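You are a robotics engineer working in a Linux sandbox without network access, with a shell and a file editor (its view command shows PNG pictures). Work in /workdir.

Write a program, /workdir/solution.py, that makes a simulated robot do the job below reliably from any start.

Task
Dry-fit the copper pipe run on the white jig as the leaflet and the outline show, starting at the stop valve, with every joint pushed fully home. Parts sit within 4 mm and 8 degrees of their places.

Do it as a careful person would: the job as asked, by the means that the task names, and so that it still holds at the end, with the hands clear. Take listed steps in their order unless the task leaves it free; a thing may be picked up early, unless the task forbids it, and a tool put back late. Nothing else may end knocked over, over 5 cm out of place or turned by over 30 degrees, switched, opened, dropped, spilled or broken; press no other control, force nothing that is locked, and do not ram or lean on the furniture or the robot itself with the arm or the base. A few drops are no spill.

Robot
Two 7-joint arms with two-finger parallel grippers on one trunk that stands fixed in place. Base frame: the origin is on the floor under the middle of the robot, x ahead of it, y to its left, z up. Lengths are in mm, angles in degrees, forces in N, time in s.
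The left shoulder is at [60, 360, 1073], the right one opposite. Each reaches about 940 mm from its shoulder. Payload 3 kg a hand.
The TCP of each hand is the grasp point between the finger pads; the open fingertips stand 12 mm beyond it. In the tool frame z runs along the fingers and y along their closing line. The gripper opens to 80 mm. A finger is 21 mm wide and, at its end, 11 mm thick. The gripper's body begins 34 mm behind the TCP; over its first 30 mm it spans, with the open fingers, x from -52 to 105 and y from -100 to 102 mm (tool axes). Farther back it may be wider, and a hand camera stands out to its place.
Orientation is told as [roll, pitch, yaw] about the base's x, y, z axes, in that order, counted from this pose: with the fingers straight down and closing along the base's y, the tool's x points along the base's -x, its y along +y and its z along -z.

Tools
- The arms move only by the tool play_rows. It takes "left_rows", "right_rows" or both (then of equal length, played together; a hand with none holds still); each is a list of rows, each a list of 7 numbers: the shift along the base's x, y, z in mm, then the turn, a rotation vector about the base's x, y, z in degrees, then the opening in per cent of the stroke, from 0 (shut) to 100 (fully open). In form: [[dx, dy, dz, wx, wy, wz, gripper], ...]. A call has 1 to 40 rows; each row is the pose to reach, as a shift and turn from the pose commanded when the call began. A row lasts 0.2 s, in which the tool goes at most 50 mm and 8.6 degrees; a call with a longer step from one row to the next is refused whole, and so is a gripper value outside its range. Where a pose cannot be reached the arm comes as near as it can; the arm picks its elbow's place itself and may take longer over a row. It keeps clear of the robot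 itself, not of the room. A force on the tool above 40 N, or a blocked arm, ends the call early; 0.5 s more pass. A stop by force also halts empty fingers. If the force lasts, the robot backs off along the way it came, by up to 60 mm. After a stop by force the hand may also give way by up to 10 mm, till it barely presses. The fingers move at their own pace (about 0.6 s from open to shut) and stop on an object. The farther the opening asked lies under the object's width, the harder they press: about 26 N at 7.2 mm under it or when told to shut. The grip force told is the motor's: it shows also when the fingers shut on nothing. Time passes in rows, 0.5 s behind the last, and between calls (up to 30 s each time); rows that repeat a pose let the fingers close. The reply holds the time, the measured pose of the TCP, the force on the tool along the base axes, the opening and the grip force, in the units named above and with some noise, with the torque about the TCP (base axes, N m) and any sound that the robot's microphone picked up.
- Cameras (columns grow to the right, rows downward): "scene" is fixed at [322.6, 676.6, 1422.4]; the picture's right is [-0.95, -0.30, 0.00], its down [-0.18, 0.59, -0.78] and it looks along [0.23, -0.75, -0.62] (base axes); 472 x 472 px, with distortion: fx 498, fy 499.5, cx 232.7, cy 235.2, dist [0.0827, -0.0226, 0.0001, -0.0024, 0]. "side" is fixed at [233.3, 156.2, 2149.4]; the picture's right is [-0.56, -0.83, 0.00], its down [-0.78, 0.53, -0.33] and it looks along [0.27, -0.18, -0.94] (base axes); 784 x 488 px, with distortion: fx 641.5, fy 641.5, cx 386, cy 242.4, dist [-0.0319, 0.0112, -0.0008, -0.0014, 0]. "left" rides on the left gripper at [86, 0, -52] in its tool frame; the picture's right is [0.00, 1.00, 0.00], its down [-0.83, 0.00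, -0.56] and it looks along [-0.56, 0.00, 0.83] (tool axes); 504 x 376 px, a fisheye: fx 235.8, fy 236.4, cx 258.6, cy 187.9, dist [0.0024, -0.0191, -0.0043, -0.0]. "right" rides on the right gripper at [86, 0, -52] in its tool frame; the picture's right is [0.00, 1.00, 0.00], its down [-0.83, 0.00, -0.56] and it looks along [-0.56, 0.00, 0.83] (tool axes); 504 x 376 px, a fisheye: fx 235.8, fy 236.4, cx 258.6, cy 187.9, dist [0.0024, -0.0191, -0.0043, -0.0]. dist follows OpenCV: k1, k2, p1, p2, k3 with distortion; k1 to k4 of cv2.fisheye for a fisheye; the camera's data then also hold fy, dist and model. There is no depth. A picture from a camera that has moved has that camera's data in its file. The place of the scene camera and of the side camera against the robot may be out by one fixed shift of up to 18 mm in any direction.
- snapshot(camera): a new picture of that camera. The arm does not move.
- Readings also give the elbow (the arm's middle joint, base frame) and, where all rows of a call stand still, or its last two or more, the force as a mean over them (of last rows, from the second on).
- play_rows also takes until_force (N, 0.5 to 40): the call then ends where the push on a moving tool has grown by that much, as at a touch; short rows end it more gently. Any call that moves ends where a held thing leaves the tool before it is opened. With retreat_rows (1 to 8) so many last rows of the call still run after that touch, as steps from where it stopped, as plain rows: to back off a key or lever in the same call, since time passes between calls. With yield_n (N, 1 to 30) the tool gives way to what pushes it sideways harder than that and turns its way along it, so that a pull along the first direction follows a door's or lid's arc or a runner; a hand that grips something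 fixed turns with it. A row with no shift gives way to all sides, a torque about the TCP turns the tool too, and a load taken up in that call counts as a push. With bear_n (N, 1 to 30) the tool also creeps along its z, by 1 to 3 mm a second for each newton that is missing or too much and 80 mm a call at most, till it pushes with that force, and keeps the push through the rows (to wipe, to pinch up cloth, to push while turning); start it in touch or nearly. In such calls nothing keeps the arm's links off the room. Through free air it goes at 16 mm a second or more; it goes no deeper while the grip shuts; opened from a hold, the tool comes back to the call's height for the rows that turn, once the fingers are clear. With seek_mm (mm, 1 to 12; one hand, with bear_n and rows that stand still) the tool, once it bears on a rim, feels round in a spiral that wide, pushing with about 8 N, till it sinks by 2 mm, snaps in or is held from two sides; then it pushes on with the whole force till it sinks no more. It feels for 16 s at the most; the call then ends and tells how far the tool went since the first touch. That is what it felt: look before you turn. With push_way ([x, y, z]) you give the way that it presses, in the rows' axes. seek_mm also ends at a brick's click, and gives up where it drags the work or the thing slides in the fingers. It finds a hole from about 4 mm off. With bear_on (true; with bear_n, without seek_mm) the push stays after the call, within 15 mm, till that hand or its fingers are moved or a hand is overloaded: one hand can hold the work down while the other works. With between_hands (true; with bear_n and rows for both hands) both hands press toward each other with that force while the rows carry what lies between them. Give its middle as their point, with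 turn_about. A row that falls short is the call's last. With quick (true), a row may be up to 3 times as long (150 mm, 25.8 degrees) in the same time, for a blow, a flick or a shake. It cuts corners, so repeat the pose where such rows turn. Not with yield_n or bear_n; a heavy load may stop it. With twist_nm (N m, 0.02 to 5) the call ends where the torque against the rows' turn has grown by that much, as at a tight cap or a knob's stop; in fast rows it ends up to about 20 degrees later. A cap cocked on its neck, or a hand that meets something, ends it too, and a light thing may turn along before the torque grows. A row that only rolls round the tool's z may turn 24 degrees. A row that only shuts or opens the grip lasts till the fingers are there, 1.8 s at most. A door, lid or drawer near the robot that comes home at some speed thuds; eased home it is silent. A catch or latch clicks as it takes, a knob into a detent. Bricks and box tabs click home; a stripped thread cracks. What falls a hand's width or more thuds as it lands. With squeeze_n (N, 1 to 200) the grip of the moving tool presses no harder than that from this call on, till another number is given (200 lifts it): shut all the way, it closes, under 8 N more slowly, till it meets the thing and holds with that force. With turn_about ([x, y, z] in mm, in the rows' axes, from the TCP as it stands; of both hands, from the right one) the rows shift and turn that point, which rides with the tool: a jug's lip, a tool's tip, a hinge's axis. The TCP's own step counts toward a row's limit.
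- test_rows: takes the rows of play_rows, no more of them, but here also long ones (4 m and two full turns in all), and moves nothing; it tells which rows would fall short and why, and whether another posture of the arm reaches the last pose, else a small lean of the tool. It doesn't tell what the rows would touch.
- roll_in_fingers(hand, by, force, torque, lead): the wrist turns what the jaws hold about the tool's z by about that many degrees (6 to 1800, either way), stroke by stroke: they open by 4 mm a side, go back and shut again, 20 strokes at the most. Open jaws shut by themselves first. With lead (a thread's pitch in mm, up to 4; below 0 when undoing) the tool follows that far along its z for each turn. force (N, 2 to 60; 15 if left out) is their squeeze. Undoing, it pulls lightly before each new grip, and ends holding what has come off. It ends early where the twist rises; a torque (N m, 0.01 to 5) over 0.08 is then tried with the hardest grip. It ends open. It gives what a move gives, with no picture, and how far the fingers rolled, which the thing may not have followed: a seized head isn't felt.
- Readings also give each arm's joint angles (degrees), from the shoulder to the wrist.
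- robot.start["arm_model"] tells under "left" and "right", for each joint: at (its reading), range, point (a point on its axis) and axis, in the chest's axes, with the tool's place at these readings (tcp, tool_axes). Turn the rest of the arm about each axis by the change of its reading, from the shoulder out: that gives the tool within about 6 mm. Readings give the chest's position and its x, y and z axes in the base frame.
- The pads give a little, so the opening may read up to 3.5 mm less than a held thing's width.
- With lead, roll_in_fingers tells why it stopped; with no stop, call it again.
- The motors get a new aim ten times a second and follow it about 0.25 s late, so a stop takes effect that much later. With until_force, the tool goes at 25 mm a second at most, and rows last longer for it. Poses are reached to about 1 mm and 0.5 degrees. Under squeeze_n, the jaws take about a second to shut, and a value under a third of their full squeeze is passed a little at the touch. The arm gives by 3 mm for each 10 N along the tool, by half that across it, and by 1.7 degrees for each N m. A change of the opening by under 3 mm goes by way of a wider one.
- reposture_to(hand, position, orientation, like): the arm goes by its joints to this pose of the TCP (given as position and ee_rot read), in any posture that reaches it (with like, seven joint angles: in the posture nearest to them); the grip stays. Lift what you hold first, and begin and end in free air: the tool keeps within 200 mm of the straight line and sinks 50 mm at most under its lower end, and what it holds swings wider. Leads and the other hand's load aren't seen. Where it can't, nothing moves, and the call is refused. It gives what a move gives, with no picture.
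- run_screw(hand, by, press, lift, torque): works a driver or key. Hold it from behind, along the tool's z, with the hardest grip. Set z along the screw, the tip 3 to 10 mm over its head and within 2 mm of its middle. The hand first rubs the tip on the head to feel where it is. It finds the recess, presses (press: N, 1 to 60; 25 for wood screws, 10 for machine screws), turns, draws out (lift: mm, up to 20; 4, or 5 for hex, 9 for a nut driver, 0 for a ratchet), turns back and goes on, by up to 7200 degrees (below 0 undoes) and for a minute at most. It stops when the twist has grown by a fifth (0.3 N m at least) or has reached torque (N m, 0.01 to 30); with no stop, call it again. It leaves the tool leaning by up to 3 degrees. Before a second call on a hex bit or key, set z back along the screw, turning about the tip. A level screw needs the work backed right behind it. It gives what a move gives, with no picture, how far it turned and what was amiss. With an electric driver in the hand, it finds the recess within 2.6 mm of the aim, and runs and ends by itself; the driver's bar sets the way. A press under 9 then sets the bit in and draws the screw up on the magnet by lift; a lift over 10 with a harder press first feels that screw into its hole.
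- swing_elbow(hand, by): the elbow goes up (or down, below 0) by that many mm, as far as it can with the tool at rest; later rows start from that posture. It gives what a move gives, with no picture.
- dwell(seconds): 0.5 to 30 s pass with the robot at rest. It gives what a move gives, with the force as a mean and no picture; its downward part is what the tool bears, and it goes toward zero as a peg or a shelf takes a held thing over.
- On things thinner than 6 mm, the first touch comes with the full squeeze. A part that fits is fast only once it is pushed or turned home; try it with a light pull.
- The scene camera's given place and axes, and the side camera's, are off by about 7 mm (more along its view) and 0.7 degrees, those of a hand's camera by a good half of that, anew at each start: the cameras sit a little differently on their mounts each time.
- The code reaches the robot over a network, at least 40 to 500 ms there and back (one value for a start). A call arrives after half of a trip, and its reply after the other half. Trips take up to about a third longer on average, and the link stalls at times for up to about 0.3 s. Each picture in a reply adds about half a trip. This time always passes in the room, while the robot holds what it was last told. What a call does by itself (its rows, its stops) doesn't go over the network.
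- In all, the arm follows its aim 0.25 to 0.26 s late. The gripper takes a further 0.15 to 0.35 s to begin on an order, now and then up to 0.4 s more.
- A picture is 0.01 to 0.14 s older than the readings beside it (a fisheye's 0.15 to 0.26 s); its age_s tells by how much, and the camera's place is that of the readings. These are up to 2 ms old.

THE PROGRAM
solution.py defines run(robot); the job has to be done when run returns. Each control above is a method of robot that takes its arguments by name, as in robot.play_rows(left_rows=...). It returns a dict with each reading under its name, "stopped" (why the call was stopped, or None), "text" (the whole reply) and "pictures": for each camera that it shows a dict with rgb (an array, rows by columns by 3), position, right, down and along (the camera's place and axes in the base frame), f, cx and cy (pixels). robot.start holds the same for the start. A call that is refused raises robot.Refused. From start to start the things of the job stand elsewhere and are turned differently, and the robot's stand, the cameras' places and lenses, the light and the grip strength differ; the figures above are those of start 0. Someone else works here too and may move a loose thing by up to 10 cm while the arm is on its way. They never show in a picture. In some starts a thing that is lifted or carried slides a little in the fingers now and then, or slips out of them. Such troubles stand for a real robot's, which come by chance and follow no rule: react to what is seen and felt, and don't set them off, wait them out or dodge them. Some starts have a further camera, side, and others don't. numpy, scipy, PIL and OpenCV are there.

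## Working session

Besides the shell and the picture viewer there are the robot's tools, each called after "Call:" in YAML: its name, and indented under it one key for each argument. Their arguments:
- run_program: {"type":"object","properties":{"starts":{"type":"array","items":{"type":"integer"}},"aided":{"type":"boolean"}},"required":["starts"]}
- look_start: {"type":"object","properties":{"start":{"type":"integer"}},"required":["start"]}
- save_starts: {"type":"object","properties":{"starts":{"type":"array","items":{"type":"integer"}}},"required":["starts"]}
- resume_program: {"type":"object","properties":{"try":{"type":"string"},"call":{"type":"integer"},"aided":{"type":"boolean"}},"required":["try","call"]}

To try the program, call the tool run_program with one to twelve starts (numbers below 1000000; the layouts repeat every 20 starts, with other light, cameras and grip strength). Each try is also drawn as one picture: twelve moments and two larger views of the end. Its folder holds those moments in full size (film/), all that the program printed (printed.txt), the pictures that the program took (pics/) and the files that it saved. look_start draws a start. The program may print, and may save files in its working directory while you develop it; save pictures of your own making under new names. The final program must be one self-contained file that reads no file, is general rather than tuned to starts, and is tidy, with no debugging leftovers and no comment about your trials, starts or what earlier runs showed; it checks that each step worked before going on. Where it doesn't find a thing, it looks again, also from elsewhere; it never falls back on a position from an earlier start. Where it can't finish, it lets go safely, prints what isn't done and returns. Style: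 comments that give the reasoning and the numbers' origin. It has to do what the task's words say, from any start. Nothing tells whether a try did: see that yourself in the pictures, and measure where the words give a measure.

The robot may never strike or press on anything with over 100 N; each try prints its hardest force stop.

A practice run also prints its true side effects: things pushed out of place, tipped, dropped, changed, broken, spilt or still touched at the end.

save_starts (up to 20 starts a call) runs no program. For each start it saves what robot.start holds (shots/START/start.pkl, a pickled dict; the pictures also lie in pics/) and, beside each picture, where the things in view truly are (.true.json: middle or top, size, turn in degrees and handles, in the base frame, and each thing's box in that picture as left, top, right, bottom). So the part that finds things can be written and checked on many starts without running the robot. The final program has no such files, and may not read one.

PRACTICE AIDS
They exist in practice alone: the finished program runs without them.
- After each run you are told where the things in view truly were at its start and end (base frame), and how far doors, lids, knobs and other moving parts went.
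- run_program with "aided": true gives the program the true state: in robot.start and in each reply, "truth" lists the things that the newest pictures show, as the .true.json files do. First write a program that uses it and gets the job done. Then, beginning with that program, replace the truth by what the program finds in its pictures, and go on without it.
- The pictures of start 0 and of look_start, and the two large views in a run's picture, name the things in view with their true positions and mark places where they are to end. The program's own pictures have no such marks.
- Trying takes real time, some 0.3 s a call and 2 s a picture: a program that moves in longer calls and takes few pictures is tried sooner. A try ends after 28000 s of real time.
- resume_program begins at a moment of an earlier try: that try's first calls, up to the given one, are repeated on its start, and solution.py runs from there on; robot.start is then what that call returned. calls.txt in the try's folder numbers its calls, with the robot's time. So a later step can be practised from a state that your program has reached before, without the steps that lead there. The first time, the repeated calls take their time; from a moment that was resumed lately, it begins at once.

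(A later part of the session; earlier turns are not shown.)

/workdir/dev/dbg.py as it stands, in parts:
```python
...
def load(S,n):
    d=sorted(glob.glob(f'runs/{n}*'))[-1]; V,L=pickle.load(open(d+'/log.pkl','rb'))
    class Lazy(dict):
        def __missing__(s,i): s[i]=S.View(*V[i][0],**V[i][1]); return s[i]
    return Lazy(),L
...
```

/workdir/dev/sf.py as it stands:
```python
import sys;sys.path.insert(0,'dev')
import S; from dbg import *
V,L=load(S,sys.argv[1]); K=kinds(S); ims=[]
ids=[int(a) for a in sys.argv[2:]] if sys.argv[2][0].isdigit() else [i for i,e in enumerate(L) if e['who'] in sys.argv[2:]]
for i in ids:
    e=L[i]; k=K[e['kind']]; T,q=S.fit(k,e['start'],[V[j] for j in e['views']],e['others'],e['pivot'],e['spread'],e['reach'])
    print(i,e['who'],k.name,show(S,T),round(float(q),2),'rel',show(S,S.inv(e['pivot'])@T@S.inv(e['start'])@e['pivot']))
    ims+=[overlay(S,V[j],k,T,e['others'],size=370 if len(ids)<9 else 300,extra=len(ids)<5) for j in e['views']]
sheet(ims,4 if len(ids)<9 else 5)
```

Call:
run_program:
  starts: [4,0]

```text
start 4: the program ran to its end; ended at 2294 s after 1527 calls; force stops 0; side effects: none; picture: runs/014_start4/film.png
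truly, at the start (base frame, mm): medium copper pipe middle [602.0, -353.0, 765.0], turned -93.0 degrees; beaded copper tee middle [497.0, -231.0, 769.0], turned -93.0 degrees; medium copper pipe middle [609.0, -203.0, 765.0], turned -93.0 degrees; beaded copper tee middle [414.0, -227.0, 769.0], turned -93.0 degrees; short copper pipe middle [596.0, -503.0, 765.0], turned -93.0 degrees; beaded copper elbow middle [492.0, -330.0, 769.0], turned -93.0 degrees; long copper pipe middle [598.0, -453.0, 765.0], turned -93.0 degrees; copper stop end middle [487.0, -414.0, 769.0], turned -93.0 degrees; short copper pipe middle [607.0, -253.0, 765.0], turned -93.0 degrees; beaded copper elbow middle [409.0, -326.0, 769.0], turned -93.0 degrees; long copper pipe middle [604.0, -303.0, 765.0], turned -93.0 degrees; copper stop end middle [484.0, -480.0, 769.0], turned -93.0 degrees; short copper pipe middle [600.0, -403.0, 765.0], turned -93.0 degrees; brass tap adaptor middle [413.0, -411.0, 768.0], turned -93.0 degrees; thread cap middle [404.0, -477.0, 767.0], turned -93.0 degrees; copper kit board middle [514.0, -349.0, 750.0], turned -93.0 degrees
truly, at the end (base frame, mm): medium copper pipe middle [512.0, 50.0, 766.0], turned -1.0 degrees; beaded copper tee middle [520.0, -11.0, 767.0], turned -90.0 degrees; medium copper pipe middle [512.0, 172.0, 766.0], turned 0.0 degrees; beaded copper tee middle [503.0, 111.0, 767.0], turned 90.0 degrees; short copper pipe middle [463.0, -115.0, 766.0], turned 90.0 degrees; beaded copper elbow middle [604.0, -4.0, 767.0], turned 89.0 degrees; long copper pipe middle [614.0, 57.0, 766.0], turned 0.0 degrees; copper stop end middle [391.0, 111.0, 766.0], turned 90.0 degrees; short copper pipe middle [512.0, -63.0, 767.0], turned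 2.0 degrees; beaded copper elbow middle [505.0, -105.0, 767.0], turned 92.0 degrees; long copper pipe middle [441.0, 111.0, 766.0], turned -90.0 degrees; copper stop end middle [615.0, 108.0, 766.0], turned -2.0 degrees; short copper pipe middle [562.0, -12.0, 766.0], turned -92.0 degrees; brass tap adaptor middle [423.0, -115.0, 766.0], turned 90.0 degrees; thread cap middle [396.0, -114.0, 765.0], turned -90.0 degrees; copper kit board middle [514.0, -349.0, 750.0], turned -93.0 degrees
, -90.0], 'at', [404.1, -476.8, 773.3, 0.0, 0.0, -93.8], 'relay', [422.4, -1.3, 771.3, 0.0, -0.0, 90.0])
   fit pick 283 0.76 [0.2, 0.8, 0.0, -0.0, 0.0, 1.0]
2138s pick [0] 17.7
2170s measure [2] ('thread cap', [422.6, -1.8, 764.9, -0.0, 0.0, -178.5], np.float32(0.95), 292)
2170s plan [1] (16, 'right', [-2.5, 0.0, 3.4, 0.0, -0.0, 0.0], 'at', [425.1, -1.7, 768.3, -0.0, 0.0, -178.5], 'relay', False)
   fit pick 293 1.0 [-0.3, -0.6, 0.0, -0.0, 0.0, -0.5]
2194s pick [0] 25.5
   hold 0.85 0.49 24.2 [-11.9, -0.4, 13.4, -0.3, -25.7, 1.8]
      stop 8 [ 8.68 -0.48 -0.59] [-1.   0.1  0.4]
      stop 10 [ 8.85 -0.38 -0.23] [-1.2  0.1  0.4]
   in [ 8.85 -0.38 -0.23] 0
2230s insert [0] 16
   seen 16 0.96 [12.32 -0.95 -0.03] [0.  0.  0.1]
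step 16: the thread cap isn't in its joint
2237s take_stock [1] thread(396,-114,1;0.58)
   seen 15 0.69 [ 1.05 -0.19  0.07] [-0.   0.  -0.8]
step 15: no fingertip gets behind the adaptor
2244s take_stock [1] thread(399,-114,81;0.63)
   seen 14 1.0 [-0.46 -2.37 -0.01] [-0.  0. -0.]
   seen 15 0.67 [1.18 0.31 0.07] [-0.   0.  -0.6]
step 15: no fingertip gets behind the adaptor
2255s take_stock [1] thread(396,-114,2;0.58)
   seen 14 0.96 [-0.4  -2.29 -0.01] [-0.  0.  0.]
   seen 15 0.71 [0.98 0.19 0.07] [-0.   0.  -0.7]
step 15: no fingertip gets behind the adaptor
2266s take_stock [1] thread(399,-114,84;0.58)
   seen 14 1.0 [-0.45 -2.61 -0.01] [-0.  0. -0.]
   seen 15 0.67 [1.13 0.5  0.07] [-0.  -0.  -0.7]
step 15: no fingertip gets behind the adaptor
2276s take_stock [1] thread(399,-114,82;0.63)
   seen 14 0.98 [-0.47 -2.27 -0.01] [-0.   0.   0.1]
   seen 15 0.66 [1.26 0.06 0.07] [-0.   0.  -0.4]
step 15: no fingertip gets behind the adaptor
2287s take_stock [1] thread(399,-114,83;0.58)
   seen 14 1.0 [-0.44 -2.45 -0.02] [-0.   0.   0.1]
   seen 15 0.68 [1.22 0.3  0.07] [-0.  0. -1.]
step 15: no fingertip gets behind the adaptor
Trouble('no fingertip gets behind the adaptor') [('run', 1508), ('assemble', 1486), ('seat', 1449), ('press', 1411)]
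time: 2294.1
left_position: [379.9, 559.4, 1031.3]
left_ee_rot: [0.0, 0.0, -0.1]
left_force: [0.1, 0.6, 0.7]
left_mean force: [-0.13, -0.11, -0.08]
left_ft_torque: [-0.02, 0.01, -0.01]
left_width: 80.0
left_finger_force: 0.0
left_joint angles: [-11.2, -29.2, -20.3, 152.3, -11.8, 55.9, -22.5]
left_elbow: [-33.1, 371.3, 1386.5]
right_position: [499.8, -71.4, 886.3]
right_ee_rot: [-0.2, 0.7, 31.4]
right_force: [0.5, -0.3, 0.3]
right_mean force: [-0.03, -0.12, -0.13]
right_ft_torque: [-0.03, 0.0, 0.

start 0: the program ran to its end; ended at 181 s after 91 calls; force stops 0; side effects: none; picture: runs/014_start0/film.png
truly, at the start (base frame, mm): medium copper pipe middle [726.0, -328.0, 765.0], turned -90.0 degrees; beaded copper tee middle [615.0, -210.0, 769.0], turned -90.0 degrees; medium copper pipe middle [726.0, -178.0, 765.0], turned -90.0 degrees; beaded copper tee middle [510.0, -200.0, 769.0], turned -90.0 degrees; short copper pipe middle [726.0, -478.0, 765.0], turned -90.0 degrees; beaded copper elbow middle [615.0, -309.0, 769.0], turned -90.0 degrees; long copper pipe middle [726.0, -428.0, 765.0], turned -90.0 degrees; copper stop end middle [614.0, -394.0, 769.0], turned -90.0 degrees; short copper pipe middle [726.0, -228.0, 765.0], turned -90.0 degrees; beaded copper elbow middle [532.0, -309.0, 769.0], turned -90.0 degrees; long copper pipe middle [726.0, -278.0, 765.0], turned -90.0 degrees; copper stop end middle [613.0, -460.0, 769.0], turned -90.0 degrees; short copper pipe middle [726.0, -378.0, 765.0], turned -90.0 degrees; brass tap adaptor middle [539.0, -394.0, 768.0], turned -90.0 degrees; thread cap middle [533.0, -460.0, 767.0], turned -90.0 degrees; copper kit board middle [638.0, -328.0, 750.0], turned -90.0 degrees
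truly, at the end (base frame, mm): medium copper pipe middle [726.0, -328.0, 765.0], turned -90.0 degrees; beaded copper tee middle [615.0, -210.0, 769.0], turned -90.0 degrees; medium copper pipe middle [726.0, -178.0, 765.0], turned -90.0 degrees; beaded copper tee middle [510.0, -200.0, 769.0], turned -90.0 degrees; short copper pipe middle [726.0, -478.0, 765.0], turned -90.0 degrees; beaded copper elbow middle [615.0, -309.0, 769.0], turned -90.0 degrees; long copper pipe middle [726.0, -428.0, 765.0], turned -90.0 degrees; copper stop end middle [614.0, -394.0, 769.0], turned -90.0 degrees; short copper pipe middle [726.0, -228.0, 765.0], turned -90.0 degrees; beaded copper elbow middle [532.0, -309.0, 769.0], turned -90.0 degrees; long copper pipe middle [726.0, -278.0, 765.0], turned -90.0 degrees; copper stop end middle [613.0, -460.0, 769.0], turned -90.0 degrees; short copper pipe middle [726.0, -378.0, 765.0], turned -90.0 degrees; brass tap adaptor middle [539.0, -394.0, 768.0], turned -90.0 degrees; thread cap middle [533.0, -460.0, 767.0], turned -90.0 degrees; copper kit board middle [638.0, -328.0, 750.0], turned -90.0 degrees
09, 1.0, 0.88]), ([0.5, 4.1, 3.0, -0.1, 0.1, -0.2], [1.09, 1.0, 0.87])])
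132s take_stock [6] long p(726,-280,-0;0.94) medium(727,-180,-0;0.92) short (726,-230,179;0.92) long p(613,-447,89;0.75) tee(606,-212,-90;0.71) elbow(523,-302,-92;0.68) tee(502,-202,-89;0.60)
132s survey_table [6] ([([50.0, -320.0, -12.0], [0.0, 1.0, 0.0]), ([185.0, -350.0, -12.0], [-0.94, 0.08, 0.34])], [-23.0, -500.0, 2.0, 0.0, 0.0, 90.0], array([182., 155.]))
step 2: no camera gets a view of it
146s take_stock [7] long p(613,-447,89;0.75) elbow(523,-302,-92;0.68) tee(502,-202,-89;0.60) long p(726,-280,0;0.91) medium(727,-180,0;0.88) short (727,-230,-0;0.88) medium(726,-330,180;0.86) tee(606,-212,-90;0.76) elbow(605,-302,-88;0.67)
step 2: no camera gets a view of it
154s take_stock [7] long p(613,-447,89;0.75) elbow(523,-302,-92;0.68) tee(502,-202,-89;0.60) long p(726,-280,0;0.91) short (726,-230,0;0.92) medium(726,-330,180;0.86) medium(726,-180,-0;0.86) tee(606,-212,-90;0.76) elbow(606,-301,-89;0.70)
step 2: no camera gets a view of it
163s take_stock [8] long p(613,-447,89;0.75) elbow(523,-302,-92;0.68) tee(502,-202,-89;0.60) long p(726,-280,0;0.91) short (726,-230,0;0.92) medium(726,-330,180;0.89) medium(727,-180,-0;0.85) tee(606,-212,-90;0.76) elbow(605,-302,-89;0.72)
step 2: no camera gets a view of it
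172s take_stock [7] long p(613,-447,89;0.75) elbow(523,-302,-92;0.68) tee(502,-202,-89;0.60) long p(726,-280,0;0.91) short (727,-230,0;0.91) medium(726,-180,0;0.86) medium(726,-330,179;0.81) tee(606,-212,-90;0.76) elbow(606,-303,-90;0.73)
step 2: no camera gets a view of it
181s take_stock [7] long p(613,-447,89;0.75) elbow(523,-302,-92;0.68) tee(502,-202,-89;0.60) short (726,-230,0;0.94) long p(726,-280,-0;0.90) medium(727,-180,-0;0.87) medium(726,-330,180;0.84) tee(606,-212,-90;0.75) elbow(606,-302,-90;0.68)
step 2: no camera gets a view of it
Trouble('no camera gets a view of it') [('run', 1508), ('assemble', 1485), ('fit_part', 1435), ('g', 1552), ('measure', 1141), ('look_at', 989)]
time: 181.2
left_position: [380.5, 560.4, 1030.3]
left_ee_rot: [0.0, 0.0, -0.1]
left_force: [0.2, -0.1, -0.2]
left_mean force: [0.11, -0.08, -0.03]
left_ft_torque: [-0.02, 0.02, -0.01]
left_width: 79.9
left_finger_force: 0.1
left_joint angles: [-7.7, -29.6, -23.9, 152.2, -14.0, 56.0, -20.9]
left_elbow: [-32.9, 380.5, 1387.5]
right_position: [634.1, -77.7, 931.6]
right_ee_rot: [0.1, 30.1, 90.1]
right_force: [-0.2, 0.2, 0.4]
right_mean force: [0.06, 0.07, -0.03]
right_ft_torque: [0.01, -0.02, -0.0
```

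```bash
cd /workdir; grep -v "measure\|fit pick\| pick \[" runs/014_start4/printed.txt | sed 's/np.float32//; s/\.0,/,/g; s/  */ /g' | cut -c1-150 | sed -n 5,135p
```

```text
149s plan [2] (2, 'right', [-39, 0, 3.4, 0, -0, 0.0], 'at', [570.1, -200.9, 768.4, -0, -0, -2.6], 'relay', False)
 hold 0.99 0.33 3.1 [-2.8, -0.3, 0.5, 0, -0.4, 0.6]
 stop 8 [21.31 -0.14 -0.41] [-0.1 -0.7 0.3]
 in [21.31 -0.14 -0.41] 0
204s insert [0] 2
 seen 2 0.9 [-0.52 0.55 0.02] [-0. 0. 0.5]
221s plan [0] (3, 'right', [-0, 29, 3.4, 0, -0, 90.0], 'at', [434.2, -228.1, 771.7, -0, -0, -2.7], 'relay', False)
 hold 0.77 0.7 1.5 [1.2, 0.4, -0.3, -0.1, -0.7, 0.2]
 stop 5 [-0.6 -0.46 0.56] [-0.7 0.5 0.1]
 stop 6 [-0.51 -0.35 0.4 ] [-0.5 0.2 0.2]
 blocked [-0.51 -0.35 0.4 ] 0.0 0.0
 stop 5 [-0.42 -0.76 0.68] [ 0.2 -1. -5.9]
 stop 6 [-0.42 -0.76 0.58] [ 0.3 -1.6 -4.7]
 blocked [-0.42 -0.76 0.58] 0.0 -0.5
 stop 5 [-0.65 -0.29 0.55] [-0.4 -0.2 -0.3]
 stop 6 [-0.65 0.01 0.5 ] [-0.3 -1. 1.4]
 blocked [-0.65 0.01 0.5 ] 0.5 0.0
 stop 5 [-0.6 -0.64 0.4 ] [ 0.9 -1.5 0.2]
 stop 6 [-0.6 -0.66 0.4 ] [ 0.6 -1.7 0.4]
 blocked [-0.6 -0.66 0.4 ] -0.5 -0.5
 stop 5 [-0.6 0.55 0.55] [ 0.1 -0.4 0.4]
 stop 6 [3.8 1.05 0.35] [ 0.4 -0.2 0.6]
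 blocked [3.8 1.05 0.35] 0.5 -0.5
 stop 5 [1.5 0.67 0.3 ] [-1.4 0.6 -0.4]
 stop 6 [1.8 1.04 0.4 ] [-1.5 0.6 -0. ]
 blocked [1.8 1.04 0.4 ] 0.0 -1.0
 stop 5 [-0.55 -1.49 0.5 ] [-0.4 -2.9 1.2]
 stop 6 [-0.55 -1.4 0.5 ] [-1. -3.6 1.4]
 blocked [-0.55 -1.4 0.5 ] -0.5 -1.0
 stop 5 [-1.04 -0.2 0.66] [ 0.9 -1.4 0.3]
 stop 6 [0.61 0.56 0.62] [-0.4 -1.4 1.8]
 blocked [0.61 0.56 0.62] 0.5 -1.0
 stop 5 [-0.85 -1.39 0.6 ] [-0.4 -0.9 0.5]
 stop 6 [-0.8 -1.35 0.56] [-0.7 -1.7 1.8]
 blocked [-0.8 -1.35 0.56] -1.0 -0.5
 stop 8 [19.21 1.08 0.76] [-3.4 -1.1 0.6]
 in [19.21 1.08 0.76] 0
375s insert [1] 3
 seen 3 0.64 [-1.13 0.28 0.06] [ 0.1 -0. -0. ]
390s plan [1] (4, 'right', [-39, 0, 3.4, 0, -0, 0.0], 'at', [564, -351.3, 768.3, 0, -0, -2.6], 'relay', False)
 hold 1.0 0.74 2.5 [-2, -0.4, 1.1, -0, -0.7, 0.4]
 touched 0.87
 stop 5 [1.38 0.48 0.57] [-1.5 -0.8 0.3]
 in [23.16 0.29 0.16] 0
448s insert [0] 4
 seen 4 0.97 [ 1.34 -0.5 0. ] [ 0.1 -0. -0. ]
462s plan [0] (5, 'right', [-0, 29, 3.4, 0, -0, 90.0], 'at', [517, -231.5, 771.7, -0, -0, -2.4], 'relay', False)
 hold 0.75 0.7 1.4 [0.8, 0.4, -0.5, -0.1, 0.5, -0.2]
 stop 8 [20.17 -0.3 0.19] [-0.2 -1.7 -0.3]
 in [20.17 -0.3 0.19] 0
506s insert [1] 5
 seen 5 0.87 [-0.12 -0.71 0.18] [ 0. -0.2 0.1]
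524s plan [2] (6, 'right', [-29, 0, 8, 0, -0, 0.0], 'at', [577.9, -251.6, 772.9, -0, -0, -2.6], 'relay', False)
 hold 1.0 1.0 2.7 [-2, -0.2, 1.1, -0, -0.9, 0.3]
 stop 5 [ 1.84 0.7 -0.59] [ 0.1 -0.1 0.4]
 stop 6 [ 3.84 0.59 -0.69] [-0.2 -0.3 0.7]
 blocked [ 3.84 0.59 -0.69] 0.0 0.0
 stop 8 [20.97 0.52 -0.36] [ 3.6 -0.6 -1.4]
 in [20.95 0.42 -0.48] 0
585s insert [0] 6
 seen 6 0.93 [ 0.14 -0.56 0. ] [ 0.1 0. -0.2]
597s plan [0] (7, 'right', [-0, 29, 3.4, 0, -0, 90.0], 'at', [429.7, -317.4, 771.7, 0, 0, -2.2], 'relay', False)
 hold 0.76 0.7 1.5 [0.7, 0.1, -0.9, -1.3, -0.4, -0.8]
 stop 8 [19.94 0.46 -0.42] [-0.3 -2.4 -0.3]
 in [19.94 0.46 -0.42] 0
646s insert [0] 7
 seen 7 0.76 [-1.45 -0.48 0.07] [-0. -0. 0.3]
659s plan [0] (8, 'right', [27, 0, 3.4, 0, -0, 0.0], 'at', [632, -304.6, 768.4, -0, 0, -2.5], 'relay', False)
 hold 0.72 0.45 0.9 [0.2, 0.5, -0.1, -0, -0.1, 0.2]
 stop 8 [19.42 -0.19 -0.11] [-1.3 -0.3 0.2]
 in [19.42 -0.19 -0.11] 0
714s insert [1] 8
 seen 8 0.96 [ 0.53 -0.67 0. ] [-0. -0.1 0.2]
729s plan [1] (9, 'right', [-7, -0, 5, 0, -0, 180.0], 'at', [493.7, -414.3, 773.3, 0, -0, -4.0], 'relay', False)
step 9: the fingers met something beside the stop end
754s take_stock [6] long p(599,-453,-3;0.95) short (601,-403,177;0.94) short (596,-504,177;0.93) elbow(484,-320,-92;0.80) thread(404,-476,-5;0.65) sto
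 seen 8 0.95 [ 0.52 -0.81 -0. ] [-0. -0.1 -0. ]
777s plan [1] (9, 'right', [-7, -0, 6.5, 0, -0, 180.0], 'at', [493.5, -413, 774.8, 0, -0, -4.4], 'relay', False)
step 9: the fingers met something beside the stop end
804s take_stock [7] long p(598,-453,177;0.97) short (596,-504,177;0.94) short (601,-403,177;0.94) elbow(484,-320,-92;0.81) thread(403,-476,174;0.75) s
 seen 8 0.96 [ 0.09 -0.7 -0. ] [ 0. -0.1 -0. ]
827s plan [2] (9, 'right', [-7, 0, 5, 0, -0, 0.0], 'at', [493.4, -412.3, 773.3, -0, 0, 177.8], 'relay', False)
step 9: the fingers met something beside the stop end
860s take_stock [6] short (601,-403,-2;0.90) long p(599,-453,-3;0.85) short (597,-503,177;0.86) elbow(484,-319,-91;0.79) stop e(487,-413,-95;0.72) thr
 seen 8 0.86 [-0.53 -0.29 -0.01] [-0. -0.1 0.4]
883s plan [1] (9, 'right', [-7, 0, 8, 0, -0, 0.0], 'at', [493.9, -412.9, 776.3, 0, 0, 179.4], 'relay', False)
step 9: the fingers met something beside the stop end
908s take_stock [6] long p(599,-453,-3;0.91) short (601,-403,-2;0.90) elbow(484,-320,-91;0.81) short (597,-503,177;0.75) stop e(487,-413,-91;0.72) thr
 seen 8 0.9 [-0.57 -0.34 -0.01] [-0. -0.1 0.4]
930s plan [1] (9, 'right', [-7, -0, 8, 0, -0, 180.0], 'at', [493.7, -411.2, 776.2, -8, -0, 0.7], 'relay', False)
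step 9: the fingers met something beside the stop end
960s take_stock [6] long p(599,-453,-3;0.96) short (596,-504,177;0.94) short (601,-403,177;0.90) elbow(484,-319,-92;0.81) thread(404,-476,174;0.70) st
 seen 8 0.94 [ 0.63 -0.63 0. ] [-0. -0.1 0.1]
983s plan [1] (9, 'right', [-7, -0, 5, 0, -0, 180.0], 'at', [493.2, -412.1, 773.3, -0, -0, -1.3], 'relay', False)
 hold 0.76 0.62 1.1 [-0.1, 0.5, -0.4, 0, 1.7, -0.5]
 stop 5 [2.28 0.5 0.11] [ 0.2 0.1 -0.2]
 stop 8 [17.49 0.08 0.04] [-0.3 -0.9 0.1]
 in [20.18 0.06 -0.19] 0
1046s insert [0] 9
 seen 9 0.76 [-1.9 0.49 0.06] [0. 0. 0.5]
1061s plan [0] (10, 'right', [-29, -0, 3.4, 0, -0, 180.0], 'at', [630.2, -404.8, 768.4, 0, -0, -2.7], 'relay', False)
 hold 0.92 0.36 1.4 [0.5, 0.5, 0.3, -0, -0.4, 0.4]
 stop 8 [21.99 0.25 0.23] [ 1.6 0.3 -0. ]
 in [21.99 0.25 0.23] 0
1116s insert [1] 10
 seen 10 0.96 [ 3.38 -0. -0.01] [ 0. 0.1 -1. ]
1129s plan [0] (11, 'right', [-0, 29, 3.4, 0, -0, 90.0], 'at', [512.8, -320.7, 771.8, -0, -0, -2.4], 'relay', False)
 hold 0.44 0.17 6.3 [0.8, 0.4, 1.1, 3.5, 6.6, 2.0]
step 11: the elbow has shifted in the fingers
1180s take_stock [1] long p(599,-453,-3;0.96) short (596,-504,177;0.94) thread(404,-476,174;0.70) stop e(484,-478,-178;0.57) adapto(414,-410,177;0.46)
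 seen 10 0.99 [ 3.07 0.36 -0.01] [-0. 0.1 -0.8]
1192s plan [2] (11, 'right', [-0, 29, 5, 0, -0, 90.0], 'at', [421.8, 23.9, 771.7, -9.4, -7.7, 87.0], 'relay', False)
 hold 0.43 0.42 8.8 [-0.2, 0.4, -0.1, -2.5, 11.7, 2.9]
step 11: the elbow has shifted in the fingers
1242s take_stock [1] long p(599,-453,-3;0.96) short (596,-504,177;0.94) thread(404,-476,174;0.70) stop e(484,-478,-178;0.57) adapto(414,-410,177;0.46)
 seen 10 0.98 [ 3.47 0.48 -0.01] [-0. 0. -0.8]
1254s plan [2] (11, 'right', [29, 0.9, 6.4, -8, 0, 0.0], 'at', [443.8, -7.9, 775.4, 8, -16.8, -7.0], 'relay', False)
 hold 0.8 0.73 1.4 [-0.5, 0.2, 0.9, 1, 3, 0.1]
 stop 8 [19.88 0.42 -0.07] [1.6 0.3 0. ]
 in [19.88 0.42 -0.07] 0
1309s insert [1] 11
 seen 11 0.81 [-0.04 1.38 0.02] [-0.1 -0. -0.4]
1325s plan [2] (12, 'right', [49, 0, 3.4, 0, -0, 0.0], 'at', [647.2, -455.5, 768.5, 0, -0, -2.5], 'relay', False)
 hold 0.88 0.75 1.5 [-1.3, -0.1, 0.4, -0, 0.4, -0.2]
 stop 5 [5.19 0.7 0.7 ] [-1.2 0. -0.2]
 in [16.19 0.6 0.8 ] 3
1385s insert [1] 12
 seen 12 0.89 [-1.33 -1.35 0. ] [-0. 0. -0.1]
 pressed 12 True -8.7
 seen 12 0.84 [-1.5 1.59 -0.01] [-0. -0. -0.4]
1427s plan [2] (13, 'right', [-0, 0, 5, 0, -0, -90.0], 'at', [484, -478.9, 773.5, -5.6, 16.7, 86.0], 'relay', [422.4, -1.3, 771.3, 0, -0, 90.0])
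```

View /workdir/runs/014_start4/film.png

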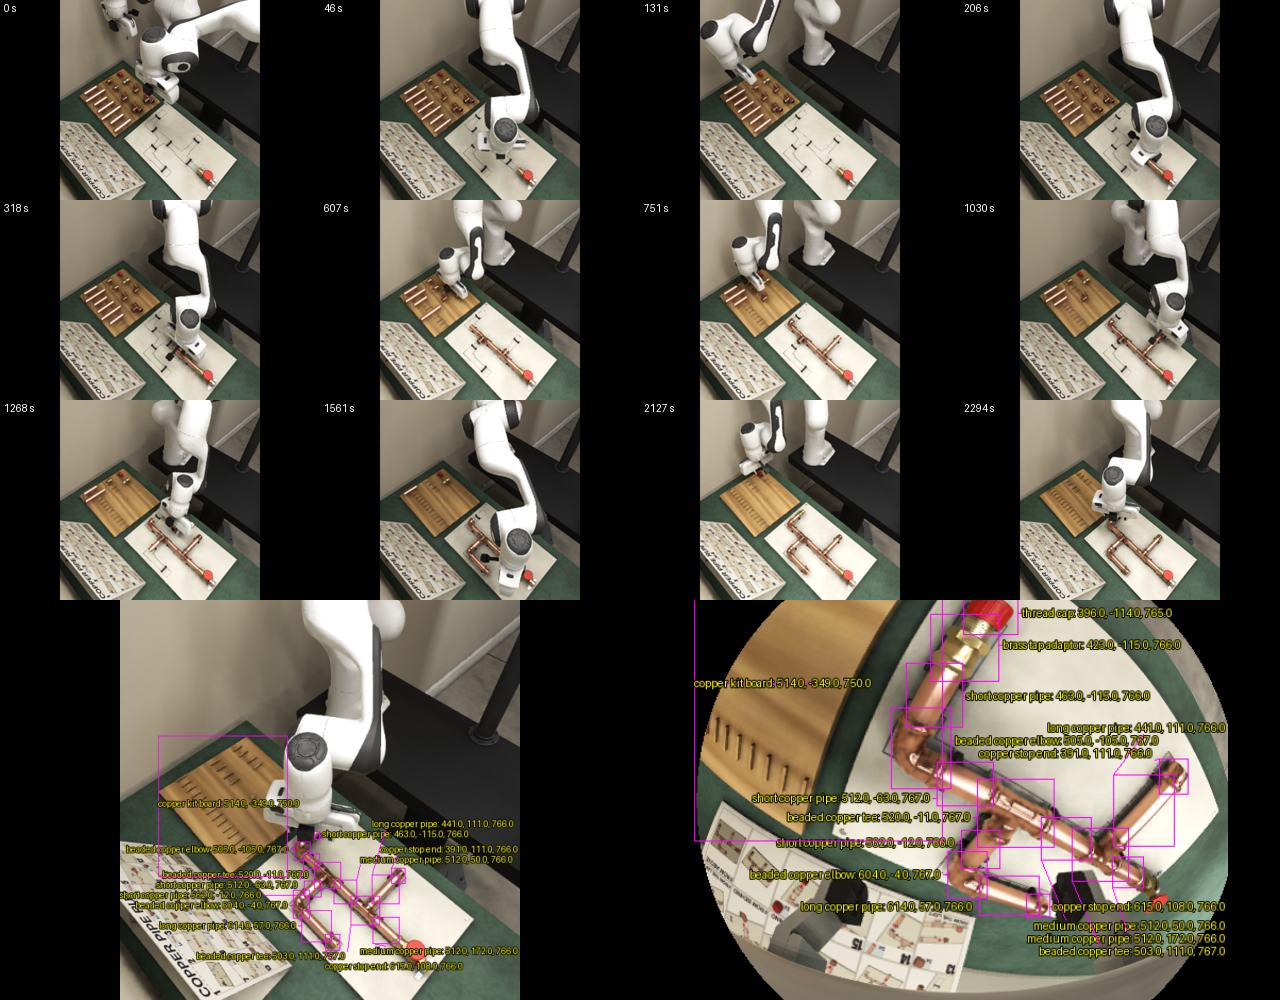

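```bash
cd /workdir; grep -v "fit pick" runs/014_start4/printed.txt | sed 's/np.float32//; s/\.0,/,/g; s/  */ /g' | cut -c1-150 | awk '/1427s plan/{p=1} p' | grep -v take_stock | head -75; ls -la --time-style=full-iso runs/014_start4 runs/014_start0 | cut -c30-; ls runs/014_start4/pics | grep -c png; head -c 1500 runs/014_start4/calls.txt
```

```text
1427s plan [2] (13, 'right', [-0, 0, 5, 0, -0, -90.0], 'at', [484, -478.9, 773.5, -5.6, 16.7, 86.0], 'relay', [422.4, -1.3, 771.3, 0, -0, 90.0])
1446s pick [0] 24.1
1471s measure [2] ('stop end', [425.9, -4.6, 766.9, -14.8, -13.5, -178.3], (0.36), 220)
1471s plan [1] (13, 'right', [-7, -0, 3.4, 0, -0, 180.0], 'at', [433.5, -4.4, 768.5, -0.2, 13.5, 1.7], 'relay', False)
1493s pick [0] 27.4
 hold 0.94 0.69 3.8 [-3.1, -0.4, 1.9, -0, 0.6, -0.2]
 stop 8 [10.09 -0.74 0.31] [-0.8 0.8 -0.1]
 stop 10 [10.58 -1.04 0.38] [-0.5 2.7 -0.4]
 in [10.58 -1.04 0.38] 0
1528s insert [0] 13
 seen 13 0.8 [ 0.79 -7.92 0.08] [-0. -0. -1.8]
 pressed 13 True -2.1
 seen 13 0.84 [0.28 0.51 0.09] [-0. -0. -0.2]
1572s measure [0] ('short pipe', [595.9, -503.1, 764.9, 0, 0, 177.4], (0.89), 233)
1572s plan [1] (14, 'right', [-0, -0, 5, 0, -0, 90.0], 'at', [596, -502.4, 769.8, 0, -8, -92.6], 'relay', [422.4, -1.3, 767.8, 0, -0, 90.0])
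1600s pick [0] 74.9
1630s measure [1] ('short pipe', [423.3, -8.3, 763.2, -8.2, -0.2, 0.7], (0.94), 235)
1630s plan [2] (14, 'right', [29, 0, 3.4, 0, -0, 0.0], 'at', [452.3, -7.9, 766.7, -0.2, -0.2, 0.7], 'relay', False)
1654s pick [0] 20.1
 hold 0.94 0.95 1.3 [1.2, 0.1, -0.4, -0, -0.3, -0.1]
 stop 5 [-0.54 0.05 -0.23] [-1.4 0.1 0.4]
 stop 6 [-0.34 -0.03 -0.43] [-2.1 0.4 0. ]
 blocked [-0.34 -0.03 -0.43] 0.0 0.0
 stop 5 [-0.54 -0.15 0.47] [-1.6 -0.5 0. ]
 stop 6 [-0.44 -0.35 0.07] [-2.1 -0.5 -0. ]
 blocked [-0.44 -0.35 0.07] 0.0 0.5
 stop 5 [-0.65 0.42 0.46] [-1.7 2. -0.8]
 stop 6 [-0.45 0.3 0.26] [-3.4 0.9 -0.2]
 blocked [-0.45 0.3 0.26] 0.5 0.25
 stop 5 [-0.24 0.07 0.76] [-1.7 0.1 0.4]
 stop 6 [-0.24 0.07 0.56] [-2.2 -0.1 0.4]
 blocked [-0.24 0.07 0.56] 0.0 1.0
 stop 5 [-0.56 -0.25 -1.88] [-0.3 0.4 0.8]
 stop 6 [-0.56 -0.3 -1.88] [-1. -0.4 1.6]
 blocked [-0.56 -0.3 -1.88] 0.75 -0.75
 stop 5 [-0.65 -0.05 -1.06] [-1.1 0.4 -0.1]
 stop 6 [-0.55 -0.19 -1.36] [-1.5 0.6 1.4]
 blocked [-0.55 -0.19 -1.36] 0.25 -1.25
 stop 5 [-0.55 0.02 -0.24] [-1.2 -0. -0. ]
 stop 6 [-0.55 0.08 -0.34] [-2.5 -2.1 1.1]
 blocked [-0.55 0.1 -0.36] 1.0 -0.25
 stop 5 [-0.36 -1.65 -1.49] [-1.5 -0. 0.2]
 stop 6 [-0.27 -1.67 -1.21] [-2.9 -0.7 -0. ]
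 blocked [-0.27 -1.67 -1.21] -1.0 -0.5
 stop 5 [-0.26 -1.48 0.52] [-1.6 -0. -0.3]
 stop 6 [-0.16 -1.68 0.42] [-2.6 -0.1 -0.1]
 blocked [-0.16 -1.68 0.42] -0.75 1.0
 stop 5 [-0.46 0.42 1.12] [-1.6 -0.4 0.1]
 stop 6 [-0.36 0.41 1.31] [-2.3 -0.6 -0.6]
 blocked [-0.36 0.41 1.31] 0.75 1.0
 stop 5 [-0.75 -0.18 -1.46] [-0.5 0.9 -0.2]
 stop 6 [-0.65 -0.18 -1.66] [-0.7 1. 0.4]
 blocked [-0.65 -0.18 -1.66] 0.75 -1.25
 stop 5 [-0.34 -0.86 1.56] [-1.7 -0.3 0.8]
 stop 6 [-0.16 -1.11 1.22] [-2.4 -0.4 0.6]
 blocked [-0.16 -1.11 1.22] -0.5 1.5
 stop 5 [-0.74 0.45 1.07] [-0.5 -0.2 -0.8]
 stop 6 [-0.64 0.55 0.97] [-1.5 -0.6 -0.2]
 blocked [-0.64 0.55 0.97] 1.25 0.25
 stop 5 [-0.66 -0.3 -2.09] [-1.2 -1.2 -2.4]
 stop 6 [-0.46 -0.28 -2.08] [-3.4 -0.8 -0.2]
 blocked [-0.46 -0.28 -2.08] 1.25 -0.75
step 14: the short pipe didn't find the joint
 seen 7 0.86 [-2.97 0.53 0.06] [-0. -0.1 5.1]
1888s measure [1] ('short pipe', [423.7, 2.7, 762.8, -0, 0, -0.1], (0.93), 245)
1888s plan [5] (14, 'right', [-29, -0, 3.4, 0, -0, 180.0], 'at', [394.7, 2.7, 766.3, 0, -0, 179.9], 'relay', False)
1910s pick [0] 20.2
 hold 0.93 0.54 1.2 [0.5, 0.2, 0.1, -0, -0.6, 0.4]
 touched 1.9
 stop 5 [-0.54 0.63 0.6 ] [-0.3 0.8 -0.8]
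 stop 6 [-0.42 0.76 0.65] [-1.2 -0. 0.4]
 blocked [-0.42 0.76 0.65] 0.0 0.0
 stop 5 [-0.34 0.82 -0.2 ] [-1.9 -0.8 0.2]
 stop 6 [-0.04 0.73 0.1 ] [-2.9 -0.4 -0. ]
 blocked [-0.04 0.73 0.1 ] 0.0 -0.5


 4096 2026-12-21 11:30:47.316583372 +0000 .
 4096 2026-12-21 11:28:05.128583372 +0000 ..
 1719 1970-01-01 00:00:00.000000000 +0000 calls.txt
 4096 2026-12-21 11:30:47.272583372 +0000 film
91647 1970-01-01 00:00:00.000000000 +0000 film.png
32058 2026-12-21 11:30:39.044583372 +0000 log.pkl
 4096 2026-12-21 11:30:31.797105146 +0000 pics
 2696 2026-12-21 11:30:39.024583372 +0000 printed.txt
77660 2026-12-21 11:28:05.134930134 +0000 solution.py



  4096 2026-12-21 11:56:58.192583372 +0000 .
  4096 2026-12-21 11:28:05.128583372 +0000 ..
 34002 1970-01-01 00:00:00.000000000 +0000 calls.txt
  4096 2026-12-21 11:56:57.544583372 +0000 film
354412 1970-01-01 00:00:00.000000000 +0000 film.png
775473 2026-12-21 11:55:38.192583372 +0000 log.pkl
 16384 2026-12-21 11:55:37.463964194 +0000 pics
 20326 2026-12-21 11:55:38.004583372 +0000 printed.txt
 77660 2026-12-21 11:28:04.934180880 +0000 solution.py
175
1 5.2 s play_rows
2 10.0 s play_rows
3 11.2 s swing_elbow
4 12.6 s play_rows
5 13.6 s swing_elbow
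6 17.3 s play_rows
7 18.4 s dwell
8 18.5 s snapshot
9 21.6 s play_rows
10 22.7 s dwell
11 22.7 s snapshot
12 26.1 s play_rows
13 27.2 s dwell
14 27.2 s snapshot
15 29.7 s play_rows
16 30.8 s dwell
17 30.8 s snapshot
18 33.4 s play_rows
19 35.6 s play_rows
20 36.6 s dwell
21 36.7 s snapshot
22 39.5 s play_rows
23 40.6 s play_rows
24 41.7 s dwell
25 41.7 s snapshot
26 43.1 s play_rows
27 45.9 s play_rows
28 47.0 s play_rows
29 48.1 s dwell
30 48.2 s snapshot
31 49.5 s play_rows
32 52.5 s play_rows
33 53.6 s dwell
34 53.6 s snapshot
35 56.0 s play_rows
36 57.1 s dwell
37 57.1 s snapshot
38 60.0 s play_rows
39 62.4 s play_rows
40 65.1 s play_rows
41 68.9 s play_rows
42 70.8 s play_rows
43 71.9 s dwell
44 71.9 s snapshot
45 73.9 s play_rows
46 75.0 s dwell
47 75.0 s snapshot
48 78.4 s play_rows
49 79.5 s dwell
50 79.5 s snapshot
51 81.9 s play_rows
52 83.0 s dwell
53 83.0 s snapshot
54 85.9 s play_rows
55 88.3 s play_rows
56 89.3 s dwell
57 89.4 s snapshot
58 92.2 s play_rows
59 93.3 s play_rows
60 94.4 s dwell
61 94.5 s snapshot
62 95.9 s play_rows
63 99.0 s play_rows
64 100.2 s play_rows
65 101.2 s dwell
66 101.3 s snapshot
67 102.9 s play_rows
68 105.9 s play_rows
69 106.9 s dwell
70 107.0 s snapshot
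71 109.3 s play_rows
72 110.7 s swing_elbow
73 111.8 s dwell
74 111.8 s snapshot
75 115.1 s play_rows
76 117.5 s play_rows
77 122.3 s play_rows
78 123.6 s swing_elbow
79 125.0 s play_r
```

```bash
cd /workdir; grep -v "fit pick" runs/014_start4/printed.txt | sed 's/np.float32//; s/\.0,/,/g; s/  */ /g' | cut -c1-150 | awk '/1910s pick/{p=1} /2230s/{p=0} p' | grep -v "take_stock\|stop 5"; grep "measure" runs/014_start4/printed.txt | sed 's/np.float32//; s/\.0,/,/g' | sed -n 8,18p; python dev/sf.py 014 $(python - <<'E'
import pickle
V,L=pickle.load(open('/workdir/runs/014_start4/log.pkl','rb'))
print(*[i for i,e in enumerate(L) if e['who']=='check_hold' and e['reach']==6 and e['kind'] in('elbow','thread cap','stop end','adaptor')][::3],*[i for i,e in enumerate(L) if e['who']=='inspect' and e['kind'] in('thread cap','adaptor')][:6:3],*[i for i,e in enumerate(L) if e['who']=='pick' and e['kind'] in('elbow','stop end')][-6:])
E
) | cut -c1-150
```

```text
1910s pick [0] 20.2
 hold 0.93 0.54 1.2 [0.5, 0.2, 0.1, -0, -0.6, 0.4]
 touched 1.9
 stop 6 [-0.42 0.76 0.65] [-1.2 -0. 0.4]
 blocked [-0.42 0.76 0.65] 0.0 0.0
 stop 6 [-0.04 0.73 0.1 ] [-2.9 -0.4 -0. ]
 blocked [-0.04 0.73 0.1 ] 0.0 -0.5
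 stop 6 [-0.15 0.63 0.67] [-2.9 -0.9 0.4]
 blocked [-0.15 0.63 0.67] -0.25 0.5
 in [15.94 1.04 -0.45] 3
1973s insert [1] 14
 seen 14 0.94 [ 2.73 -2.33 -0.01] [ 0. -0. 0.5]
 pressed 14 True -9.5
 seen 14 0.89 [-0.28 -2.41 0. ] [ 0. -0. 0.6]
2006s measure [1] ('adaptor', [413.6, -411.2, 768.2, 0, -0, 177.0], (0.73), 265)
2006s plan [0] (15, 'right', [-19.5, -0, 5, 0, -0, 180.0], 'at', [433.1, -412.2, 773.2, -0, 0, -3.0], 'relay', False)
2024s pick [0] 19.3
 hold 0.65 0.33 5.4 [-0.9, 0.2, 4.6, -0, 9.7, -0.3]
 stop 8 [17.65 -0.52 -0.78] [-1.8 -0.3 -3.2]
 stop 10 [17.5 -0.16 -1.89] [-1.5 -0.8 -3.1]
 in [17.45 -0.16 -1.88] 0
2068s insert [1] 15
 seen 15 0.78 [-0.11 0.14 0.07] [-0. 0. -0.8]
2112s measure [1] ('thread cap', [404.1, -476.8, 766.8, 0, -0, -3.8], (0.93), 282)
2112s plan [1] (16, 'right', [-0, 0, 6.5, 0, -0, -90.0], 'at', [404.1, -476.8, 773.3, 0, 0, -93.8], 'relay', [422.4, -1.3, 771.3, 0, -0, 90.0])
2138s pick [0] 17.7
2170s measure [2] ('thread cap', [422.6, -1.8, 764.9, -0, 0, -178.5], (0.95), 292)
2170s plan [1] (16, 'right', [-2.5, 0, 3.4, 0, -0, 0.0], 'at', [425.1, -1.7, 768.3, -0, 0, -178.5], 'relay', False)
2194s pick [0] 25.5
 hold 0.85 0.49 24.2 [-11.9, -0.4, 13.4, -0.3, -25.7, 1.8]
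 stop 8 [ 8.68 -0.48 -0.59] [-1. 0.1 0.4]
 stop 10 [ 8.85 -0.38 -0.23] [-1.2 0.1 0.4]
 in [ 8.85 -0.38 -0.23] 0
729s measure [2] ('stop end', [486.7, -413.8, 768.3, -0, 0, 176.0], (0.77), 79)
777s measure [2] ('stop end', [486.6, -412.4, 768.3, -0, 0, 175.6], (0.8), 92)
827s measure [2] ('stop end', [486.4, -412, 768.3, -0, 0, 177.8], (0.78), 105)
883s measure [1] ('stop end', [486.9, -412.9, 768.3, 0, 0, 179.4], (0.74), 118)
930s measure [2] ('stop end', [486.7, -412.4, 768.3, -0, 0, -179.3], (0.78), 131)
983s measure [2] ('stop end', [486.2, -412, 768.3, 0, 0, 178.7], (0.76), 144)
1061s measure [1] ('short pipe', [601.2, -403.5, 765, -0, 0, 177.3], (0.85), 154)
1129s measure [1] ('elbow', [483.8, -319.5, 768.4, 0, -0, -92.4], (0.91), 164)
1192s measure [1] ('elbow', [421.1, -4.2, 762.9, 7.8, -9.3, -4.3], (0.83), 173)
1254s measure [1] ('elbow', [418.2, -3.8, 760.8, 16, -16.8, -7.0], (0.77), 182)
1325s measure [1] ('long pipe', [598.3, -453.3, 765, 0, -0, -2.5], (0.93), 192)
54 check_hold elbow [448.3, -133.78, 813.03, -0.51, 1.54, 91.82] 0.76 rel [0.69, 0.13, -0.87, -1.33, -0.39, -0.84]
146 check_hold stop end [370.78, 111.24, 811.19, -0.31, -1.41, 0.88] 0.73 rel [-0.04, 0.54, -0.41, -0.0, 0.91, -0.48]
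166 check_hold elbow [634.21, 21.84, 815.79, -9.75, 0.55, 87.88] 0.43 rel [0.57, 0.3, 1.47, -0.46, 9.64, 2.34]
175 check_hold elbow [633.07, 20.48, 817.57, -11.8, 2.49, 86.81] 0.4 rel [-0.3, 0.33, -0.23, -2.26, 11.37, 3.33]
184 check_hold elbow [633.58, -11.43, 812.47, -0.52, 3.19, 89.86] 0.78 rel [-0.49, 0.13, 0.92, 0.81, 2.84, 0.16]
222 check_hold stop end [615.85, 131.34, 809.21, -15.1, -0.93, -88.97] 0.94 rel [-3.1, -0.38, 1.89, -0.0, 0.63, -0.23]
267 check_hold adaptor [403.7, -113.79, 810.99, 0.09, -5.93, 1.09] 0.59 rel [-0.63, 0.07, 1.85, -0.0, 5.33, -0.1]
294 check_hold thread cap [372.67, -149.32, 798.96, 0.34, -6.05, -1.53] 0.46 rel [-14.35, -0.43, 12.37, -0.16, -6.66, 2.81]
271 inspect adaptor [425.0, -114.98, 766.19, -0.01, 0.01, -0.85] 0.78 rel [0.11, -0.14, -0.07, -0.01, 0.01, -0.82]
298 inspect thread cap [396.83, -113.77, 766.3, 0.02, 0.03, -1.36] 0.91 rel [-11.68, 0.89, 0.04, 0.02, 0.03, -1.33]
145 pick stop end [487.21, -412.06, 768.28, 0.0, 0.01, -179.24] 0.76 rel [-1.01, 0.08, -0.0, -0.0, 0.0, 2.1]
165 pick elbow [483.93, -319.4, 768.42, 0.03, -0.01, -92.21] 0.86 rel [-0.09, 0.12, -0.01, -0.01, -0.0, 0.18]
174 pick elbow [421.33, -4.8, 762.86, 7.82, -9.22, -4.7] 0.94 rel [0.23, -0.56, -0.0, -0.0, 0.01, -0.42]
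183 pick elbow [418.09, -3.64, 760.82, 16.29, -16.51, -8.05] 0.95 rel [-0.16, 0.19, -0.02, 0.01, 0.02, -1.03]
212 pick stop end [484.51, -479.55, 768.71, 1.75, 5.36, 176.94] 0.79 rel [-0.07, -0.86, -0.0, 0.0, -0.0, -0.63]
221 pick stop end [426.6, -3.46, 766.94, -15.03, -13.17, -177.19] 0.94 rel [-0.73, -1.16, -0.03, -0.0, -0.0, 1.14]
```

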